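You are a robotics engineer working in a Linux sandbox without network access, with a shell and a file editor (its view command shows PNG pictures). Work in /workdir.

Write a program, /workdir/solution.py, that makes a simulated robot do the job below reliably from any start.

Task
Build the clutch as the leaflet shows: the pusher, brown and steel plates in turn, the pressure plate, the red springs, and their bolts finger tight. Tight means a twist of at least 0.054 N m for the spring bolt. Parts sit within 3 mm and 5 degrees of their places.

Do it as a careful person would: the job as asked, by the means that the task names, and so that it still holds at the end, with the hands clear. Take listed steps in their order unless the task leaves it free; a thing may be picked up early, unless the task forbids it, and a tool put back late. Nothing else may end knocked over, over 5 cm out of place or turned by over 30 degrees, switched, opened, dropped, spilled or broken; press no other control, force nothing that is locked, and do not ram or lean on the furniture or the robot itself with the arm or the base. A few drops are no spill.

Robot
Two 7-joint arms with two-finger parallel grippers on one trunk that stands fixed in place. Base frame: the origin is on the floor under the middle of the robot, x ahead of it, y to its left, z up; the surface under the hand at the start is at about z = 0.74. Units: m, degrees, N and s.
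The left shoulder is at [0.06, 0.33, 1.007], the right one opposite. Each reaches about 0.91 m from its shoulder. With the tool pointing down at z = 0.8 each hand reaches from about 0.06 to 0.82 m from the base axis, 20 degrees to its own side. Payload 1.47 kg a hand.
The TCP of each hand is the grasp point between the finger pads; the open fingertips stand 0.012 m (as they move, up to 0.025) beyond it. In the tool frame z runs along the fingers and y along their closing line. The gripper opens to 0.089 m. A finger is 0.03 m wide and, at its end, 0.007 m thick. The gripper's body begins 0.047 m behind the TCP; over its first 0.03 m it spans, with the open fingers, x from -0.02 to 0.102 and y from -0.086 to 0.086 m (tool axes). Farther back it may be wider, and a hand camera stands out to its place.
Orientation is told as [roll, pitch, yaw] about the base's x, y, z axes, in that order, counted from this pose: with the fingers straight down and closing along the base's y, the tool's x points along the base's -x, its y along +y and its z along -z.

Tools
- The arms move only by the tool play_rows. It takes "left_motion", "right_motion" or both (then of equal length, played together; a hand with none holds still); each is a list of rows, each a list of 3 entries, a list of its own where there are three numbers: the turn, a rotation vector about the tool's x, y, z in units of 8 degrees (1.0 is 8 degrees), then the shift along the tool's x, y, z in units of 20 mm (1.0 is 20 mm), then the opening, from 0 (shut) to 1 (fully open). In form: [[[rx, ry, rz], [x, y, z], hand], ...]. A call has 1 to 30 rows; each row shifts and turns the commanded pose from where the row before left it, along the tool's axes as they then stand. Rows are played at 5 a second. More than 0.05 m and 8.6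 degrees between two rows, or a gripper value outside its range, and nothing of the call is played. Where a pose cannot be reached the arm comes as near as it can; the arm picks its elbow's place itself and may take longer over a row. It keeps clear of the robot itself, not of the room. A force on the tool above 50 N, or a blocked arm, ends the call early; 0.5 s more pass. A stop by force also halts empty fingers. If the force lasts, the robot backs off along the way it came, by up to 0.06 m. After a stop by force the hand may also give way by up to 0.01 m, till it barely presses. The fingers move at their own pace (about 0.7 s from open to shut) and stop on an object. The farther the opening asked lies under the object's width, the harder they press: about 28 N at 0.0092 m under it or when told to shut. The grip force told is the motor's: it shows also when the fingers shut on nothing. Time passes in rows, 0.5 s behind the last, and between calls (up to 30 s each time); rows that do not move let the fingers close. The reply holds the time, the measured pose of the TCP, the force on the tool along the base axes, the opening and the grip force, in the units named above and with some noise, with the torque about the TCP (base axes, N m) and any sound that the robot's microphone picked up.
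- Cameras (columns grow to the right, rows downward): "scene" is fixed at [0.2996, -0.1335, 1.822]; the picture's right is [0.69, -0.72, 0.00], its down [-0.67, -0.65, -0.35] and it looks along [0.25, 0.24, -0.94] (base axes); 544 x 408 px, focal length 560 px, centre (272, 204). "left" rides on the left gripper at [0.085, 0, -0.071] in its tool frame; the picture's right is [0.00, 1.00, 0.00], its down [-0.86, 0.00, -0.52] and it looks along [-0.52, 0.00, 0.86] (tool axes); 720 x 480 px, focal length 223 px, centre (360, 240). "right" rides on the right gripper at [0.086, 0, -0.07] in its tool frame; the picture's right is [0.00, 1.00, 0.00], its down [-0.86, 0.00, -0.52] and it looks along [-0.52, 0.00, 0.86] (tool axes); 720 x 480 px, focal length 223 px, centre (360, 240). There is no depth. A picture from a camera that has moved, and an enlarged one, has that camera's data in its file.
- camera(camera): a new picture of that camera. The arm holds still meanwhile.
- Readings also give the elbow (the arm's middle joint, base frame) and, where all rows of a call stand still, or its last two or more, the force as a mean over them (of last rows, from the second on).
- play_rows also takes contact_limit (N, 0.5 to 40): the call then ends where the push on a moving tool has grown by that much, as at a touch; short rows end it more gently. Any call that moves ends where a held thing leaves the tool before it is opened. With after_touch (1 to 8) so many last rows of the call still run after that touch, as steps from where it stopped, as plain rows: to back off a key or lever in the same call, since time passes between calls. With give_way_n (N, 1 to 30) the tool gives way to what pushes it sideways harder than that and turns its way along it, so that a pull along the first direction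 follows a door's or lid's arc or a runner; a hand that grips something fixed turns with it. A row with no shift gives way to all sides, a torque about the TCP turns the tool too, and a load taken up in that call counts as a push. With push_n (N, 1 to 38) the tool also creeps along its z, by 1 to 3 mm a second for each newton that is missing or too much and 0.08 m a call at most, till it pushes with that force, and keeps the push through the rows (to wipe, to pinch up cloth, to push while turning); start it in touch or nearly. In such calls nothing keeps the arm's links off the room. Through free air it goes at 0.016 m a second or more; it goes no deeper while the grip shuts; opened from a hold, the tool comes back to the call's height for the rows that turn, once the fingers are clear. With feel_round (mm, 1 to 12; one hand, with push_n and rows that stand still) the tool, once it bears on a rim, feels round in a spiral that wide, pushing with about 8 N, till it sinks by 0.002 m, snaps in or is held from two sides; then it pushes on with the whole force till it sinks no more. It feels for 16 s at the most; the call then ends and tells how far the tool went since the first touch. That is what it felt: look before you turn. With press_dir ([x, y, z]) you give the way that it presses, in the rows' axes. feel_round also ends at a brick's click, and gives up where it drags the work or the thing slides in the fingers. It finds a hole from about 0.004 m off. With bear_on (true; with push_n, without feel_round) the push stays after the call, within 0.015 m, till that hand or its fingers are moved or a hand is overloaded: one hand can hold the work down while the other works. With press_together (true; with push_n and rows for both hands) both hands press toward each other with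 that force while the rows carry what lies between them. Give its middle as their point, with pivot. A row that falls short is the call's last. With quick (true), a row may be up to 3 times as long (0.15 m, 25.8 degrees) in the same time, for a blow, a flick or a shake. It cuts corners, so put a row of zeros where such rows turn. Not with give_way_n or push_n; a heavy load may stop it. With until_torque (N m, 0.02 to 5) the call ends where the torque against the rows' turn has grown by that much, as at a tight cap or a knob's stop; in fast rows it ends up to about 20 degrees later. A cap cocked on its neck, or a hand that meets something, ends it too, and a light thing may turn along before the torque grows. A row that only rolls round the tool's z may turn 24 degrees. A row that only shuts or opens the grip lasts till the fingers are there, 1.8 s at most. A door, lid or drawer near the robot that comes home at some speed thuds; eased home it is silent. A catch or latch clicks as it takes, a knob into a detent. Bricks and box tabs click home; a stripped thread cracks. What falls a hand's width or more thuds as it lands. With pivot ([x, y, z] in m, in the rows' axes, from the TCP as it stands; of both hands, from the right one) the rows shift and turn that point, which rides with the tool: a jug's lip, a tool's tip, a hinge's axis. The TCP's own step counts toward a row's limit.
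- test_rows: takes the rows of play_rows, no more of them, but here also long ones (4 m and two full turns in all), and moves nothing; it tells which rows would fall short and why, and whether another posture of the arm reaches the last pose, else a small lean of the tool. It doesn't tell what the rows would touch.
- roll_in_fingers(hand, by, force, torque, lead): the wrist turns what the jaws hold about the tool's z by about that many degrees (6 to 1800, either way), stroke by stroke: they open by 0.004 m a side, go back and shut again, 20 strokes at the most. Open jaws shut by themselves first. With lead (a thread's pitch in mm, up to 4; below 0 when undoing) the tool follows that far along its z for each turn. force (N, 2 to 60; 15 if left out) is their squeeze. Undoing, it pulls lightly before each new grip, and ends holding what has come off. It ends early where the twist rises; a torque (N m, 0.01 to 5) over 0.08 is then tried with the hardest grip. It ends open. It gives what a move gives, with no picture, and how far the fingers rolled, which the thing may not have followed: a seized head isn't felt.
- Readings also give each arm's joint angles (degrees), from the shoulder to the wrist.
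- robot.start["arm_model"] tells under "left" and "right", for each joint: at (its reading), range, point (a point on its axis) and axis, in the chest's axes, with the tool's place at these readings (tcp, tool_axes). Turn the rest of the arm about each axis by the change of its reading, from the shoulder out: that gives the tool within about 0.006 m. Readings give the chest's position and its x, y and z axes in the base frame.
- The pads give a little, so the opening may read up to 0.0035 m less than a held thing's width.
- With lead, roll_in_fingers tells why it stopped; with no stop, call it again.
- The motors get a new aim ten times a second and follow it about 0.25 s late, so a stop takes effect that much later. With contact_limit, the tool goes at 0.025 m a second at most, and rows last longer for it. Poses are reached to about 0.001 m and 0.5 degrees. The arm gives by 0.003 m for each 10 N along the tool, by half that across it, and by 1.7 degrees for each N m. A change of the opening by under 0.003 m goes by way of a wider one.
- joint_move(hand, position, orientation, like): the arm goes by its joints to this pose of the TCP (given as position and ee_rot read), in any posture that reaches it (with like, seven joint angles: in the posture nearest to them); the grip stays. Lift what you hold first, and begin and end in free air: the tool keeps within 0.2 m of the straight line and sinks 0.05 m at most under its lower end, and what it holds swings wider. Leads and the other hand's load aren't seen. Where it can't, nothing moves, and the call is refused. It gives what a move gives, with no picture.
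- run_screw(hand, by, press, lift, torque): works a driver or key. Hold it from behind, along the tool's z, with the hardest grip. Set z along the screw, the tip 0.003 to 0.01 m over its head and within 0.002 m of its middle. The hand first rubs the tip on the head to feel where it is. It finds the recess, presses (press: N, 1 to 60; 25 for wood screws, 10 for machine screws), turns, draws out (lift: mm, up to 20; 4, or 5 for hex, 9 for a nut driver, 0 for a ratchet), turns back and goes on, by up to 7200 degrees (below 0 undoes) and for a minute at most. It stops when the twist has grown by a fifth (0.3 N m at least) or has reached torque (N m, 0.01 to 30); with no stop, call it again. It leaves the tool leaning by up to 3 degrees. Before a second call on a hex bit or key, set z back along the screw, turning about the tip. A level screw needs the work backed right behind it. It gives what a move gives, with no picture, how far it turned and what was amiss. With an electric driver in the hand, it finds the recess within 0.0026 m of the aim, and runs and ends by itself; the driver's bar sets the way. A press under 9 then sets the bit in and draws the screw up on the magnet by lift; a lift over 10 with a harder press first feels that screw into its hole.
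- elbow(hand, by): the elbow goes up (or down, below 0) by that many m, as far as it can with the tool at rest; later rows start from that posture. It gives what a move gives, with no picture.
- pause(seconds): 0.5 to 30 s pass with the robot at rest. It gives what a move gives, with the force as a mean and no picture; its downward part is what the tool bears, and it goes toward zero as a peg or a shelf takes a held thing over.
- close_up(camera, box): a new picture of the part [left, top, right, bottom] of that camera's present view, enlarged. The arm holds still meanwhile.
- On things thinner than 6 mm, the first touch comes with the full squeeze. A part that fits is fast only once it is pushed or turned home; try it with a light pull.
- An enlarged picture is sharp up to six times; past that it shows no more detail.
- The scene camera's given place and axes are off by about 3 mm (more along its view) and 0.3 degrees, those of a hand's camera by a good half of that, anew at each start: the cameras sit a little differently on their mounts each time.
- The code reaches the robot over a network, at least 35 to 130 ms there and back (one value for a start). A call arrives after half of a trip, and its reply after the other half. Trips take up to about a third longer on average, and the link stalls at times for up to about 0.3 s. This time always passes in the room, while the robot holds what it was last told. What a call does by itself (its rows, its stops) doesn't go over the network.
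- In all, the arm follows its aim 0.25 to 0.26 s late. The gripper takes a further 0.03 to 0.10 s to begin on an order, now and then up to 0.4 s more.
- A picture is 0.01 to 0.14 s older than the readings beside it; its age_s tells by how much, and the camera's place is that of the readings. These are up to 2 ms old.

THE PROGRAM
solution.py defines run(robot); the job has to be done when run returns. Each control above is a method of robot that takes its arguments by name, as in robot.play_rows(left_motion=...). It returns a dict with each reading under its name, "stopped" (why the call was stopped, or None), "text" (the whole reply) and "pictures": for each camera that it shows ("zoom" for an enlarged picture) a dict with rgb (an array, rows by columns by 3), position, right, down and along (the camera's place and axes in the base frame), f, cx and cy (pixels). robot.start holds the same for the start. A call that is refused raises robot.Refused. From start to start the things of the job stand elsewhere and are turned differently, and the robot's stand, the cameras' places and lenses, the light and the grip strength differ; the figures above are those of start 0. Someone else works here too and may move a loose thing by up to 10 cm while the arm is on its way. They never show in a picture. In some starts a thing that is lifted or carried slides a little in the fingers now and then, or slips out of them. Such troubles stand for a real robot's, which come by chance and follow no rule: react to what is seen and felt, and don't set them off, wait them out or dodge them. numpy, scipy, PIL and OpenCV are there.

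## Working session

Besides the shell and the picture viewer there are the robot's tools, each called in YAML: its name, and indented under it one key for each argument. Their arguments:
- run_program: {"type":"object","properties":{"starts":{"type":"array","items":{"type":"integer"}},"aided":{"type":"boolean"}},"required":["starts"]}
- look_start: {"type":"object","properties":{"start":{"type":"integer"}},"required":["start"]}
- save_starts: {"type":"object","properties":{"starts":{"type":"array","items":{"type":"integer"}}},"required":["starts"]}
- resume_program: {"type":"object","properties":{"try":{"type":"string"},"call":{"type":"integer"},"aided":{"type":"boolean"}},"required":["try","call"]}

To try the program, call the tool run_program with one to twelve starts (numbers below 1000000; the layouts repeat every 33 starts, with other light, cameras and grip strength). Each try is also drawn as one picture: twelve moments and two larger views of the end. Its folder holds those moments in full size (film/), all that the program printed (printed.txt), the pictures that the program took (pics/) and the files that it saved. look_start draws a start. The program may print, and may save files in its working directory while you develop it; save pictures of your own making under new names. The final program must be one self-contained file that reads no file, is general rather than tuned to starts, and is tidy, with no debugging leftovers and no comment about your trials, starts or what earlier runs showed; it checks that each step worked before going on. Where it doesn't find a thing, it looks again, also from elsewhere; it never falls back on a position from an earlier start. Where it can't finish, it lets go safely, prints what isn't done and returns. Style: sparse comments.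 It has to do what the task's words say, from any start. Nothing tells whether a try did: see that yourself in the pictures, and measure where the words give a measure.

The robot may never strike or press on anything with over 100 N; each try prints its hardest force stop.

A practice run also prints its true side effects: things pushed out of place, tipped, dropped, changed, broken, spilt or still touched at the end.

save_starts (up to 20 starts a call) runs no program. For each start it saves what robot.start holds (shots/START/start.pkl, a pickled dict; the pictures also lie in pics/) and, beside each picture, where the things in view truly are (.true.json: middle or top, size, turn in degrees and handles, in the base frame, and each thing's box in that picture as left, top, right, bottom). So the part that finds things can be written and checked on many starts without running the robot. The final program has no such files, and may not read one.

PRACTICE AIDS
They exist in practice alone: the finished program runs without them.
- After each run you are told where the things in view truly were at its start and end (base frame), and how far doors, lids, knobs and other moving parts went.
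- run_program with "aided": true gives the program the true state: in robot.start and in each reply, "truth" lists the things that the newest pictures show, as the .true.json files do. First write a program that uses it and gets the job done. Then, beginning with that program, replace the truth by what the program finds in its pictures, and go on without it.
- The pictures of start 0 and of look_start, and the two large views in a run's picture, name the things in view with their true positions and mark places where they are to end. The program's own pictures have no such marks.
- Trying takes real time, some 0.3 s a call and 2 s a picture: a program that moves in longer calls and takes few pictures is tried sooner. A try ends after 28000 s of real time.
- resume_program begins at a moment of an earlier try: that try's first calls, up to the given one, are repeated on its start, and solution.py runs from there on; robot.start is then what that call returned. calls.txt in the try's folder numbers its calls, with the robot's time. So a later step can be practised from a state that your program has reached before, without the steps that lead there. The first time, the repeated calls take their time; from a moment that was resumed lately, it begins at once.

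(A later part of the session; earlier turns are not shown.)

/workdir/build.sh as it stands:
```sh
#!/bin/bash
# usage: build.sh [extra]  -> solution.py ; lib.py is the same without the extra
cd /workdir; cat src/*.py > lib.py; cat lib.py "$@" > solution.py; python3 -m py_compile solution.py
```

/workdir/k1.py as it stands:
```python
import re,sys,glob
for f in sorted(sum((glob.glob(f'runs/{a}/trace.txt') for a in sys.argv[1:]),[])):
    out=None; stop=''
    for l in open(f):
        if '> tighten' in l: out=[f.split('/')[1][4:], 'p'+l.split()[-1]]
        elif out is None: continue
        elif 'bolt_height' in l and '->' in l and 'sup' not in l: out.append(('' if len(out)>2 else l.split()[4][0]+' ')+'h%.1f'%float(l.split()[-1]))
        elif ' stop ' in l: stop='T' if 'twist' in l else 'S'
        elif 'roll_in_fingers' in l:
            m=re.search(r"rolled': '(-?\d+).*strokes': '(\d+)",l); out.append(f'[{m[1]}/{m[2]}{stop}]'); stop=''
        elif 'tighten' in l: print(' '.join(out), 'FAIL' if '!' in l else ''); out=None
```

```bash
cd /workdir && sed -n 225,300p src/g_job.py; echo ------; cat xt.py; echo -----; cat x11.py; echo; cat x12.py; diff -r src src_v4; ls runs | tail -5
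```

```text
        return sum(not shape.period or self.examine(part) and part.pose.tilt < 10
                   for part in self.table.loose if shape in part.shapes)

    def fetch(self, shape, placing, left):
        """Picks up a part and returns the arm that holds it; with fewer than `left` in sight, one is missing."""
        if left and self.in_sight(shape) < left:
            self.look_on_basket(shape)
            self.table.loose += [part for part in self.table.faint if shape in part.shapes][:4]
        holdless = []
        for _ in range(16):
            if part := next((part for part in self.table.loose if shape in part.shapes and part not in holdless), None):
                if not self.examine(part):
                    self.table.loose.remove(part)
                elif shape in part.shapes and (plan := self.plan_grasp(part, placing)):
                    arm, grasp = plan
                    self.pick_up(part, arm, grasp)
                    if grasp.end:
                        return arm
                    self.put_down(arm)
                elif shape.period and np.linalg.norm(self.basket.local(part.place)[:2]) < 0.02:
                    self.shake_down(part)
                    raise Trouble(f"the {shape.name} was caught in the basket")
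                elif shape in part.shapes:
                    holdless.append(part)
            elif holdless and not shape.period:
                self.drag(holdless.pop())
            else:
                break
        raise Trouble(f"no {shape.name} could be found and reached")

    def measure_load(self, arm, views):
        """Finds how a part now lies in the fingers."""
        load, tool = arm.load, arm.pose
        find = follow_plate if load.shape.period else follow_part
        agreement, pose = find(views, load.shape, tool, tool @ load.pose)
        if agreement < 0.25:
            raise Trouble(f"the {load.shape.name} cannot be made out in the fingers")
        load.pose = tool.inverse() @ pose

    def plan_meeting(self, giver, reach):
        """Poses for both hands in which the other one, at `reach` from the free end, can take a part over."""
        taker, load, options = giver.other, giver.load, []
        place = np.array([0.46, self.basket.p[1] - np.copysign(0.14, self.basket.p[1]), TABLE + 0.25])
        face = end_face(load.shape, load.pose, -load.end)
        for lean in (90, 70, 50):
            R = turn(X, -taker.side * lean) @ pointing_down(180)
            taking = Pose(place - R @ (TIP * Z), R)
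            for roll in range(0, 360, 15):
                giving = taking @ (face.rolled(roll) @ reach).inverse()
                if giving.tilt > 85 and np.linalg.norm(giving.at(giver.camera.p) - taking.at(taker.camera.p)) > 0.12:
                    options.append((giver.effort(giving) + taker.effort(taking), giving, taking))
        for effort, giving, taking in sorted(options, key=lambda option: option[0])[:12]:
            if effort < np.inf and giver.would_reach(giving):
                return giving, taking
        raise Trouble("the hands cannot meet")

    def hand_over(self, giver):
        """Passes a small part to the other hand, which takes it squarely by its free end."""
        taker, shape = giver.other, giver.load.shape
        end, width, _, depth = next(grip for grip in shape.grips if grip[0] != giver.load.end)
        taker.park()
        giving, taking = self.plan_meeting(giver, end_grasp(depth))
        giver.travel(giving)
        taker.opening = width * MM + 2 * FINGER_GAP
        taker.move(taking.backed(0.12), taking.backed(0.035))
        middle = (giver.pose @ giver.load.pose).at(shape.middle)
        self.measure_load(giver, [arm.look(middle, 0.025) for arm in self.arms])

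        part = giver.pose @ giver.load.pose
        face = end_face(shape, part, end)
        gap = min(face.local(giver.pose.at([(x, 0, TIP) for x in (-15 * MM, 15 * MM)]))[:, 2] / -MM)
        aim = face @ end_grasp(min(depth, gap - 2.5))
        taking = Pose(aim.p, swing(taking.axis, aim.axis) @ taking.R)
        taker.settle(taking.backed((depth + 4) * MM), 0.8 * MM)
        if taker.slide(taking, taking.axis) > 1.5 * MM:
            taker.withdraw(-taking.axis, 0.03)
------


# ---- dev tracing
import pickle,time,os,sys,traceback,resource
_T={'tag':'','n':0,'last':None}
_log=open('trace.txt','w',buffering=1)
def ps(P): return f"{(P.p*1e3).round(1)} y{P.yaw:.1f} t{P.tilt:.1f}"
def _f(x):
    if isinstance(x,Pose): return ps(x)
    if isinstance(x,Shape): return x.name
    if isinstance(x,Arm): return x.name
    if isinstance(x,Loose): return f"{[s.name for s in x.shapes]}@{(x.place*1e3).round(0)}"
    if isinstance(x,Load): return f'L({x.shape.name} e{x.end})'
    if isinstance(x,Grasp): return f"G(end{x.end} {ps(x.tool)} c{x.cost:.1f})"
    if isinstance(x,(tuple,list)): return '('+', '.join(_f(y) for y in x)+')' if len(x)<8 else '[..]'
    if isinstance(x,View): return f"v{getattr(x,'n','')}"
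    if isinstance(x,(float,np.floating)): return f"{x:.4g}"
    if isinstance(x,np.ndarray): return str(x.round(3)) if x.size<4 else 'M'
    if callable(x) or isinstance(x,(Workshop,Clutch)): return ''
    return str(x)
def tr(*a):
    print(f"{_T['last']['t'] if _T['last'] else 0:7.1f} c{_T['n']} cpu{time.process_time():.0f}",*a,file=_log)
def _wrap(cls,name,extra=None,tag=False):
    f=getattr(cls,name) if cls else globals()[name]
    def g(*a,**k):
        if tag: _T['tag']=name; tr('>',name,*[_f(x) for x in a])
        try: r=f(*a,**k)
        except Trouble as e: tr('!',name,e); raise
        tr(' ',name,*[_f(x) for x in a],'->',_f(r),extra(*a) if extra else ''); return r
    if cls: setattr(cls,name,g)
    else: globals()[name]=g
_call=Arm.call
def _c(self,tool,**k):
    _T['last']=self.latest; _T['n']+=1; r=_call(self,tool,**k)
    if r.get('stopped') and tool!='close_up': tr('   stop',self.name,r['stopped'][:110],r.get(self.name+'_wrist_force'))
    odd=[x for x in r if not x.startswith(('left_','right_','chest','text','truth','pictures','stopped')) and x!='t' and 'allow a turn' not in x]
    if odd and tool!='close_up': tr('   note',self.name,tool,{x[:70]:str(r[x])[:60] for x in odd})
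    return r
Arm.call=_c
_pf=open('log.pkl','wb'); _pic=Arm.picture; _T['v']=0
def _p(self,box):
    v=_pic(self,box); p=dict(self.latest['pictures']['zoom']); p['rgb']=cv2.imencode('.jpg',p['rgb'],[cv2.IMWRITE_JPEG_QUALITY,93,cv2.IMWRITE_JPEG_SAMPLING_FACTOR,cv2.IMWRITE_JPEG_SAMPLING_FACTOR_444])[1]; v.n=_T['v']; _T['v']+=1
    pickle.dump(dict(tag=_T['tag'],hand=self.name,pic=p,hands=[(T.p,T.R,o) for T,o in v.hands],camera=(self.camera.p,self.camera.R),hue=self.table_hue,t=self.latest['t'],truth=self.latest.get('truth')),_pf); _pf.flush(); return v
Arm.picture=_p
_sup=support
def support(views,shape,pose,*a,**k):
    s=_sup(views,shape,pose,*a,**k)
    if sys._getframe(1).f_code.co_name not in ('refine','follow_plate','follow_part','<genexpr>','fit_camera'): tr('     sup',sys._getframe(1).f_code.co_name,_f(views),shape.name,ps(pose),f"{s:.2f}")
    return s
_wrap(View,'share')
for n in ('recognise_part','recognise_plate','recognise_fallen'): _wrap(None,n)
for n in ('examine','pick_up','hand_over','put_down','look_on_basket','drag','shake_down'): _wrap(Workshop,n,tag=True)
_wrap(Workshop,'survey',lambda s:ps(s.basket)+' T'+_f(s.table.trays)+' R'+_f(s.table.racks)+' '+' '.join(f"{l.shapes[0].name[:3]}{(l.place*1e3).round().astype(int).tolist()}" for l in s.table.loose),True)
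_wrap(Workshop,'calibrate',lambda s,a:str((a.camera.p*1e3).round(1)),True)
for n in ('plan_grasp','plan_meeting'): _wrap(Workshop,n)
_wrap(Workshop,'measure_load',lambda s,a,v:ps(a.load.pose)+f' sup {_sup(v,a.load.shape,a.pose@a.load.pose):.2f}')
_wrap(Workshop,'view_basket',lambda s,a:ps(s.basket),True)
for n in ('insert_plate','insert_part','tighten','plate_is_seated','pusher_is_seated','spring_shows'): _wrap(Clutch,n,tag=True)
for n in ('bolt_height','bring_watcher','lower_part'): _wrap(Clutch,n)
_wrap(Clutch,'check_plate',tag=True)
_sl=Arm.slide
def _s(self,end,way,*a,**k):
    r=_sl(self,end,way,*a,**k)
    if r>1.2*MM: tr('   short',self.name,f'{r*1e3:.1f}',ps(self.pose))
    return r
Arm.slide=_s
_wrap(Arm,'take',lambda a,*_:f"w{a.width*1e3:.1f}")
_wrap(Arm,'release',lambda a,*_:f"tool {ps(a.pose)} w{a.width*1e3:.1f}")
_wrap(Arm,'jump',lambda a,*_:str(a.latest[a.name+'_joint angles']))
_wr=Arm.would_reach
def _w(self,t):
    _T['n']+=1; r=_wr(self,t)
    if not r: tr('   would not reach',self.name,ps(t))
    return r
Arm.would_reach=_w
_at=Clutch.attempt
def _a(self,name,step,left):
    tr('=====',name,left,f'rss{resource.getrusage(0).ru_maxrss//1024}'); return _at(self,name,step,left)
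Clutch.attempt=_a
-----


# ---- dev: pusher variants, plans for all small parts, forced drags
_rel=Arm.release
def run(robot):
    C=Clutch(robot); shop=C.shop
    C.attempt('survey',C.prepare,0)
    k=int(shop.arms[0].lens['f']*1000)%2; up=(4,8)[k]; tr('VARIANT',up)
    def rel(self,gap):
        load=self.load
        def show(w):
            P=self.pose@load.pose; T=self.pose; d=P.p-C.seat(0)
            tr('PUSH',w,self.name,'tip in tool axes',(d@T.R*1e3).round(2),'axis',np.degrees(P.axis@T.R)[:2].round(2),np.degrees(Z@T.R)[:2].round(2),'held',(load.pose.p*1e3).round(1),'yaw',round(wrap(T.yaw-shop.basket.yaw,90),1),'off',(d*1e3).round(2),'w',round(self.width*1e3,1),self.latest[self.name+'_wrist_force'])
        if gap==1.6*MM: show('before')
        _rel(self,gap)
        if gap==1.6*MM: show('after')
    Arm.release=rel
    def pusher(left):
        if not (left and C.pusher_is_seated(C.near_arm)):
            if not C.pusher_is_seated(C.insert_part(PUSHER,left,None,SHAFT_TOP+up+3,SHAFT_TOP+up)): raise Trouble('pusher not seated')
    def few(name,step,left,n=2):
        for tried in range(n):
            try:
                if tried: shop.survey()
                step(left if tried else 0); return True
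            except Trouble as e: print(name,e); shop.clear_hands()
    print('pusher',up,few('pusher',pusher,1))
    hard=[]
    for part in [p for p in shop.table.loose if not p.shapes[0].period]:
        try:
            if shop.examine(part):
                plan=shop.plan_grasp(part,partial(C.placing,C.seat(POST_TOP+55,0)))
                if not plan or not plan[1].end: hard.append(part)
        except Trouble as e: print('plan',e); shop.clear_hands()
    print('parts',[p.shapes[0].name[:3] for p in shop.table.loose if not p.shapes[0].period],'hard',[_f(p) for p in hard])
    for part in hard[:2]:
        try:
            a=part.place; shop.drag(part); ok=shop.examine(part); plan=ok and shop.plan_grasp(part,partial(C.placing,C.seat(POST_TOP+55,0)))
            print('dragged',part.shapes[0].name,ok,((part.place-a)*1e3).round(),_f(plan))
        except Trouble as e: print('drag',e); shop.clear_hands()
    shop.clear_hands()



def run(robot):
    robot.start.setdefault("pictures",{})
    for n in ("left","right"): robot.start["pictures"][n]=robot.camera(camera=n)["pictures"][n]
    W=Workshop(robot); a=W.arms[0]; a.camera=Pose(np.array([0.08338777467440113, 0.00026397189710054267, -0.06887179610845388]),np.array([[0.00032217068818972606, -0.8568267417854972, -0.5156043354814772], [0.9999983275035763, -0.0006522151655557844, 0.0017086852921512185], [-0.0018003322186382533, -0.5156040236233868, 0.8568250986212274]]))
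    for d in (0,0,0.0003,-.0003):
        centre=np.array([.527+d,.06,.813]); R=a.facing(centre); T=Pose(centre+.2*Z-R@a.camera.p,R)
        a.move(*a.way_to(T)); e=a.pose.inverse()@T
        print(d,(e.p*1e3).round(1),np.degrees(rotvec_of(e.R)).round(2),a.latest['left_joint angles'],a.latest['left_ee_rot'])
        a.move(*a.way_up(a.pose)); a.jump(a.rest)
diff -r src/g_job.py src_v4/g_job.py
311,312c311,312
<         """A tool pose that has the load just over a free place, best one that the arm by the basket reaches, and that place."""
<         load, relief, builder, options = arm.load, self.relief(), self.nearest_arm(self.basket.p), []
---
>         """A tool pose that has the load just over a free place on a tray or on the table, and that place."""
>         load, relief, options = arm.load, self.relief(), []
329d328
<             cost += 3 * (builder.stretch(Pose(spot + 0.08 * Z, TOOL_DOWN)) > 0.61)
diff -r src/h_job.py src_v4/h_job.py
50c50
<         arm = shop.fetch(shape, partial(self.placing, self.seat(POST_TOP + 70)), left)
---
>         arm = shop.fetch(shape, partial(self.placing, self.seat(POST_TOP)), left)
160c160
<         for torque in [0.12] * 4 + [0.09] * 8:
---
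>         for _ in range(12):
169c169
<             reply = arm.call("roll_in_fingers", hand=arm.name, by=1800, lead=1.0, torque=torque, force=15)
---
>             reply = arm.call("roll_in_fingers", hand=arm.name, by=1800, lead=1.0, torque=0.12, force=15)
037_start782
037_start785
037_start788
037_start790
037_start791
```

```bash
cd /workdir && ./build.sh xt.py
```

```text
(no output)
```

run_program:
  starts: [788,761]

```text
start 788: the program ran to its end; ended at 2483 s after 1280 calls; force stops 0; side effects: none; picture: runs/038_start788/film.png
truly, at the start (base frame, m): clutch basket middle [0.582, 0.121, 0.788], turned -92.0 degrees; friction plate middle [0.467, 0.482, 0.761], turned -103.0 degrees; friction plate middle [0.435, 0.346, 0.761], turned -94.0 degrees; friction plate middle [0.603, 0.449, 0.761], turned -117.0 degrees; friction plate middle [0.571, 0.313, 0.761], turned -98.0 degrees; steel plate middle [0.558, -0.074, 0.761], turned -88.0 degrees; steel plate middle [0.546, -0.213, 0.761], turned -99.0 degrees; steel plate middle [0.697, -0.086, 0.761], turned -83.0 degrees; pressure plate middle [0.685, -0.225, 0.771], turned -85.0 degrees; clutch pusher middle [0.686, 0.041, 0.758], turned -62.0 degrees; clutch spring middle [0.808, -0.072, 0.753], turned -110.0 degrees; clutch spring middle [0.708, 0.086, 0.761], turned 137.0 degrees; clutch spring middle [0.441, 0.118, 0.753], turned 122.0 degrees; clutch spring middle [0.457, 0.189, 0.753], turned 80.0 degrees; spring bolt middle [0.766, 0.172, 0.764], turned 90.0 degrees; spring bolt middle [0.808, 0.142, 0.752], turned -5.0 degrees
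truly, at the end (base frame, m): clutch basket middle [0.582, 0.121, 0.788], turned -92.0 degrees; friction plate middle [0.582, 0.121, 0.799], turned 178.0 degrees; friction plate middle [0.582, 0.122, 0.79], turned 178.0 degrees; friction plate middle [0.582, 0.121, 0.794], turned 178.0 degrees; friction plate middle [0.581, 0.121, 0.785], turned 178.0 degrees; steel plate middle [0.582, 0.121, 0.788], turned -1.0 degrees; steel plate middle [0.582, 0.121, 0.796], turned -1.0 degrees; steel plate middle [0.582, 0.121, 0.792], turned -93.0 degrees; pressure plate middle [0.582, 0.122, 0.812], turned -92.0 degrees; clutch pusher middle [0.582, 0.121, 0.796], turned 4.0 degrees; clutch spring middle [0.601, 0.138, 0.823], turned -67.0 degrees; clutch spring middle [0.565, 0.14, 0.823], turned -160.0 degrees; clutch spring middle [0.563, 0.104, 0.823], turned 121.0 degrees; clutch spring middle [0.598, 0.103, 0.823], turned 74.0 degrees; spring bolt middle [0.565, 0.14, 0.835], turned 93.0 degrees; spring bolt middle [0.599, 0.103, 0.835], turned -42.0 degrees
Trouble with the pressure plate: the pressure plate left the left hand
Trouble with the bolt: the bolt left the left hand
The clutch is built.

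start 761: the program ran to its end; ended at 2331 s after 1105 calls; force stops 0; side effects: none; picture: runs/038_start761/film.png
truly, at the start (base frame, m): clutch basket middle [0.485, 0.114, 0.788], turned -84.0 degrees; friction plate middle [0.472, 0.5, 0.761], turned -118.0 degrees; friction plate middle [0.407, 0.376, 0.761], turned -109.0 degrees; friction plate middle [0.596, 0.435, 0.761], turned -132.0 degrees; friction plate middle [0.531, 0.311, 0.761], turned -113.0 degrees; steel plate middle [0.523, -0.075, 0.761], turned -83.0 degrees; steel plate middle [0.523, -0.215, 0.761], turned -94.0 degrees; steel plate middle [0.663, -0.075, 0.761], turned -78.0 degrees; pressure plate middle [0.663, -0.215, 0.771], turned -80.0 degrees; clutch pusher middle [0.757, -0.152, 0.751], turned -18.0 degrees; clutch spring middle [0.598, 0.14, 0.761], turned -155.0 degrees; clutch spring middle [0.633, 0.13, 0.761], turned 100.0 degrees; clutch spring middle [0.73, 0.247, 0.753], turned 75.0 degrees; clutch spring middle [0.752, 0.025, 0.753], turned -140.0 degrees; spring bolt middle [0.587, 0.037, 0.75], turned -115.0 degrees; spring bolt middle [0.753, 0.122, 0.752], turned 37.0 degrees
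truly, at the end (base frame, m): clutch basket middle [0.485, 0.114, 0.788], turned -84.0 degrees; friction plate middle [0.486, 0.114, 0.799], turned -174.0 degrees; friction plate middle [0.485, 0.114, 0.79], turned -174.0 degrees; friction plate middle [0.485, 0.114, 0.794], turned 96.0 degrees; friction plate middle [0.485, 0.114, 0.785], turned -173.0 degrees; steel plate middle [0.485, 0.114, 0.788], turned 7.0 degrees; steel plate middle [0.485, 0.114, 0.796], turned -173.0 degrees; steel plate middle [0.486, 0.114, 0.792], turned -84.0 degrees; pressure plate middle [0.485, 0.115, 0.812], turned -84.0 degrees; clutch pusher middle [0.486, 0.114, 0.796], turned 5.0 degrees; clutch spring middle [0.466, 0.131, 0.823], turned -147.0 degrees; clutch spring middle [0.469, 0.095, 0.823], turned 49.0 degrees; clutch spring middle [0.506, 0.098, 0.823], turned 46.0 degrees; clutch spring middle [0.501, 0.134, 0.823], turned -147.0 degrees; spring bolt middle [0.465, 0.13, 0.835], turned -154.0 degrees; spring bolt middle [0.501, 0.134, 0.835], turned 26.0 degrees
The clutch is built.
```

```bash
cd /workdir; cat tr.sh; python3 k1.py '038*'; grep -n -E "=====|^.*! |put_down|plan_grasp|stop " runs/038_start788/trace.txt | sed -n '1,200p' | cut -c1-200 | grep -A28 "pressure plate 1" | head -60
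```

```text
#!/bin/bash
# tr.sh run pattern
grep -v "allow a turn[^,]*, [^,]*$" runs/$1/trace.txt | grep -E "$2" | sed 's/cpu[0-9]* *//; s/  */ /g' | cut -c1-${3:-170}
start761 p0 l h5.6 [1050/7] h2.6 [1060/7] h0.3 [579/10] h0.0 [11/2T] h0.1 [2/2T] h0.1 
start761 p2 l h5.8 [1090/7] h2.5 [1090/7] h-0.3 [730/10] h-0.4 [322/10] h-0.5 [32/2T] h-0.6 [32/2T] h-0.6 
start761 p1 l h7.3 [1060/7] h3.8 [1060/7] h0.6 [339/11] h1.0 [2/2T] h0.8 [2/2T] h0.7 
start761 p3 l h6.2 [1240/8] h2.6 [964/8] h-0.0 [12/2T] h0.1 [11/2T] h0.3 
start788 p0 l h7.2 [1090/7] h3.7 [1090/7] h1.1 [464/12T] h0.5 [2/2T] h0.7 
start788 p2 l h6.7 [1080/7] h4.2 [1090/7] h1.2 [194/8T] h1.0 [21/2T] h1.0 
start788 p1 l h6.8 [1090/7] h5.3 [1090/7] h0.8 [253/11T] h0.8 [21/2T] h1.2 
start788 p3 l h7.2 [1090/7] h4.6 [1090/7] h1.0 [550/9] h0.6 [22/2T] h1.2 [22/2T] h1.1 
230:  554.0 c409 cpu45 ===== pressure plate 1 rss168
236:  566.7 c418 cpu47   plan_grasp  ['pressure plate']@[ 685. -225.  771.]  -> (right, G(end0 [ 684.9 -225.   799.1] y5.1 t179.6 c0.0)) 
241:  580.8 c429 cpu47 > put_down  right
242:  592.9 c439 cpu48    stop right stopped in row 1 (right hand): the force on the tool changed by as much as was asked; the commanded pose now l [-0.6, -0.1, -0.1]
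245:  597.1 c443 cpu48   put_down  right -> None 
250:  611.8 c452 cpu51   plan_grasp  ['pressure plate']@[556. -74. 771.]  -> (left, G(end1 [556.2 -74.5 799. ] y-18.0 t179.8 c0.0)) 
258:  629.1 c467 cpu51    stop left stopped in row 7 (left hand): the held thing left the tool; the commanded pose is now the measured one [1.9, 1.3, -0.6]
259:  629.1 c467 cpu51 ! insert_plate the pressure plate left the left hand
286:  714.1 c510 cpu65   plan_grasp  ['pressure plate']@[559. -70. 772.]  -> (left, G(end1 [559.5 -69.6 799.4] y-12.1 t179.6 c0.0)) 
306:  749.1 c542 cpu66 ===== spring 4 rss172
311:  756.5 c549 cpu69   plan_grasp  ['spring']@[708.  86. 761.]  -> (left, G(end-1 [709.9  82.4 790. ] y-60.0 t170.0 c0.3)) 
328:  802.2 c585 cpu70 ===== spring 3 rss172
333:  809.8 c592 cpu74   plan_grasp  ['spring']@[441. 118. 753.]  -> (left, G(end-1 [440.7 118.3 779.4] y-30.0 t180.0 c0.0)) 
350:  856.6 c629 cpu74 ===== spring 2 rss172
355:  864.0 c636 cpu79   plan_grasp  ['spring']@[457. 189. 753.]  -> (left, G(end-1 [456.5 189.1 779.7] y-15.0 t180.0 c0.0)) 
372:  911.9 c673 cpu79 ===== spring 1 rss172
378:  925.8 c682 cpu83   plan_grasp  ['spring']@[808. -73. 753.]  -> (right, G(end-1 [802.2 -74.  784.1] y15.0 t150.0 c0.5)) 
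395:  970.0 c714 cpu83 ===== bolt 4 rss172
406:  986.6 c724 cpu88   plan_grasp  ['bolt']@[740. 143. 755.]  -> None 
410:  998.5 c731 cpu93   plan_grasp  ['bolt']@[766. 172. 764.]  -> (left, G(end1 [768.8 172.3 797.1] y0.0 t160.0 c1.8)) 
418: 1035.5 c761 cpu93    stop left stopped in row 1 (left hand): the force on the tool changed by as much as was asked; the commanded pose now li [0.8, 1.0, -0.6]
420: 1044.6 c762 cpu93    stop left stopped in row 3 (left hand): it sank and bears again, or is held from two sides; the commanded pose is now th [0.0, 1.0, 0.9]
455: 1291.9 c809 cpu94    stop left the twist at the wrist rose to the torque asked for [-0.8, 0.7, -0.1]
464: 1314.6 c822 cpu94    stop left the twist at the wrist rose to the torque asked for [0.0, -0.2, 0.3]
474: 1318.2 c825 cpu94 ===== bolt 3 rss172
484: 1328.2 c833 cpu97   plan_grasp  ['bolt']@[740. 143. 754.]  -> None 
488: 1338.4 c840 cpu104   plan_grasp  ['bolt']@[808. 142. 752.]  -> (left, G(end1 [811.  141.6 785.1] y-15.0 t160.0 c1.8)) 
496: 1377.7 c870 cpu104    stop left stopped in row 1 (left hand): the force on the tool changed by as much as was asked; the commanded pose now li [0.3, 0.3, -0.1]
530: 1598.6 c916 cpu105    stop left the twist at the wrist rose to the torque asked for [0.0, 0.3, 0.2]
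```

View /workdir/runs/038_start788/film.png

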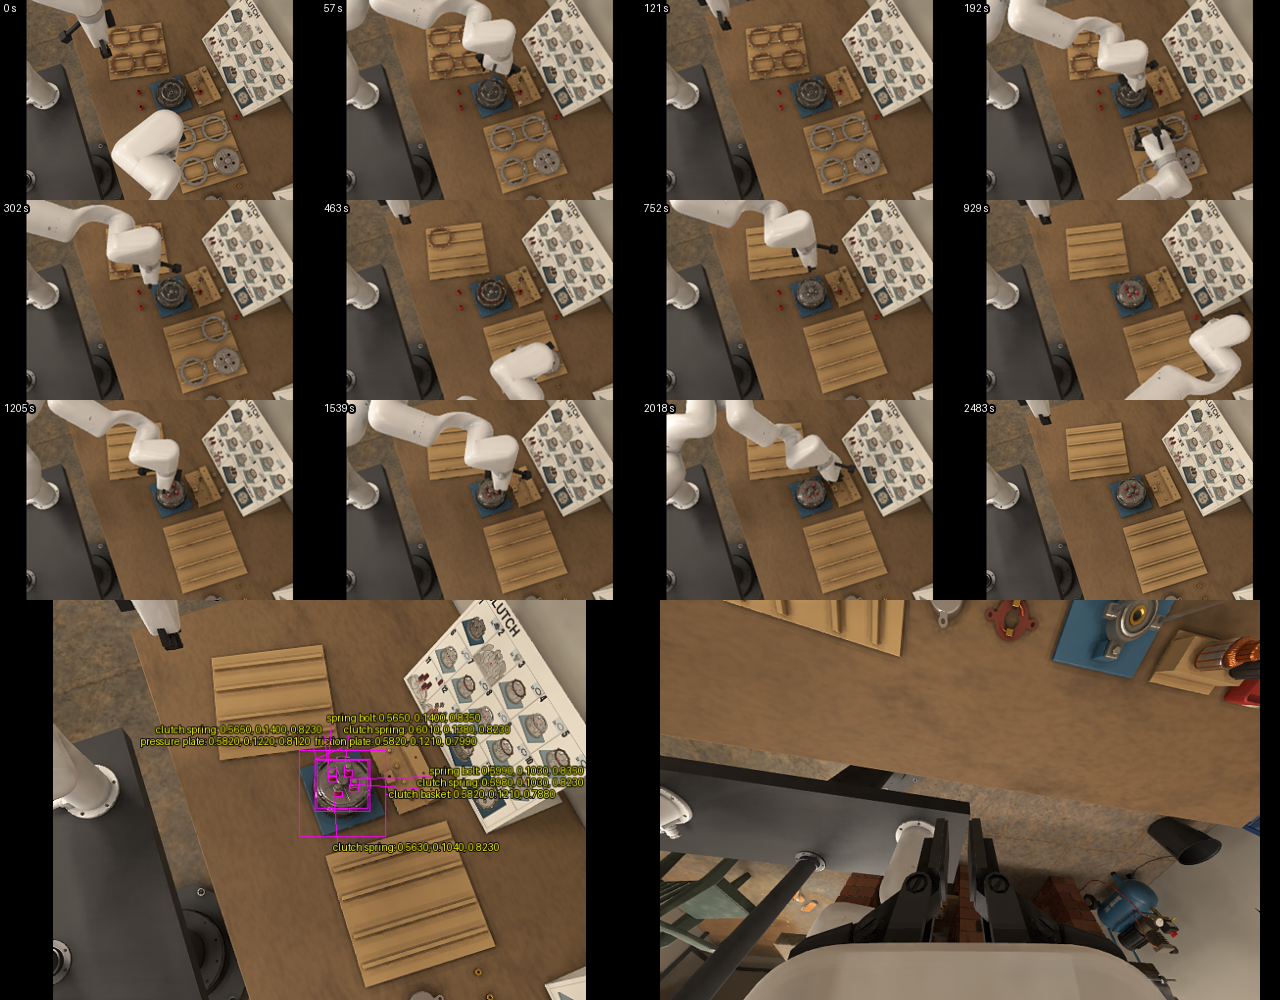

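```bash
cd /workdir && ./build.sh && python3 t.py; md5sum solution.py; rm -rf src_v5; cp -r src src_v5; grep -n -E "open\(|pickle|truth|print\(" solution.py; grep -c "#" solution.py; grep -n "#" solution.py | cut -c1-150
```

```text
unused def run
135 1705 0
bb5b6dce676dd7ae0616a3a1db4979cc  solution.py
1467:                    print(f"While clearing the {arm.name} hand: {trouble}")
1693:                print(f"Trouble with the {name}: {trouble}")
1704:    print("Not done: " + ", ".join(name for name, _ in steps) if steps else "The clutch is built.")
12
22:# ---------------------------------------------------------------- geometry
121:# ---------------------------------------------------------------- shapes
122:# An edge point is [place, tangent, side from which it shows]; drawings are in mm.
233:# Blocks are (x0, x1, y0, y1, top) and pegs (x, y, radius, top).
271:# ---------------------------------------------------------------- pictures
611:# ---------------------------------------------------------------- arms
825:# ---------------------------------------------------------------- survey of the table
826:# A stencil gives the distance in mm from a thing's outline, below zero inside it.
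969:# ---------------------------------------------------------------- free space and grasps
1114:# ---------------------------------------------------------------- finding, fetching and passing parts
1470:# ---------------------------------------------------------------- the job
1587:                    # Open fingers would wedge between the posts.
```

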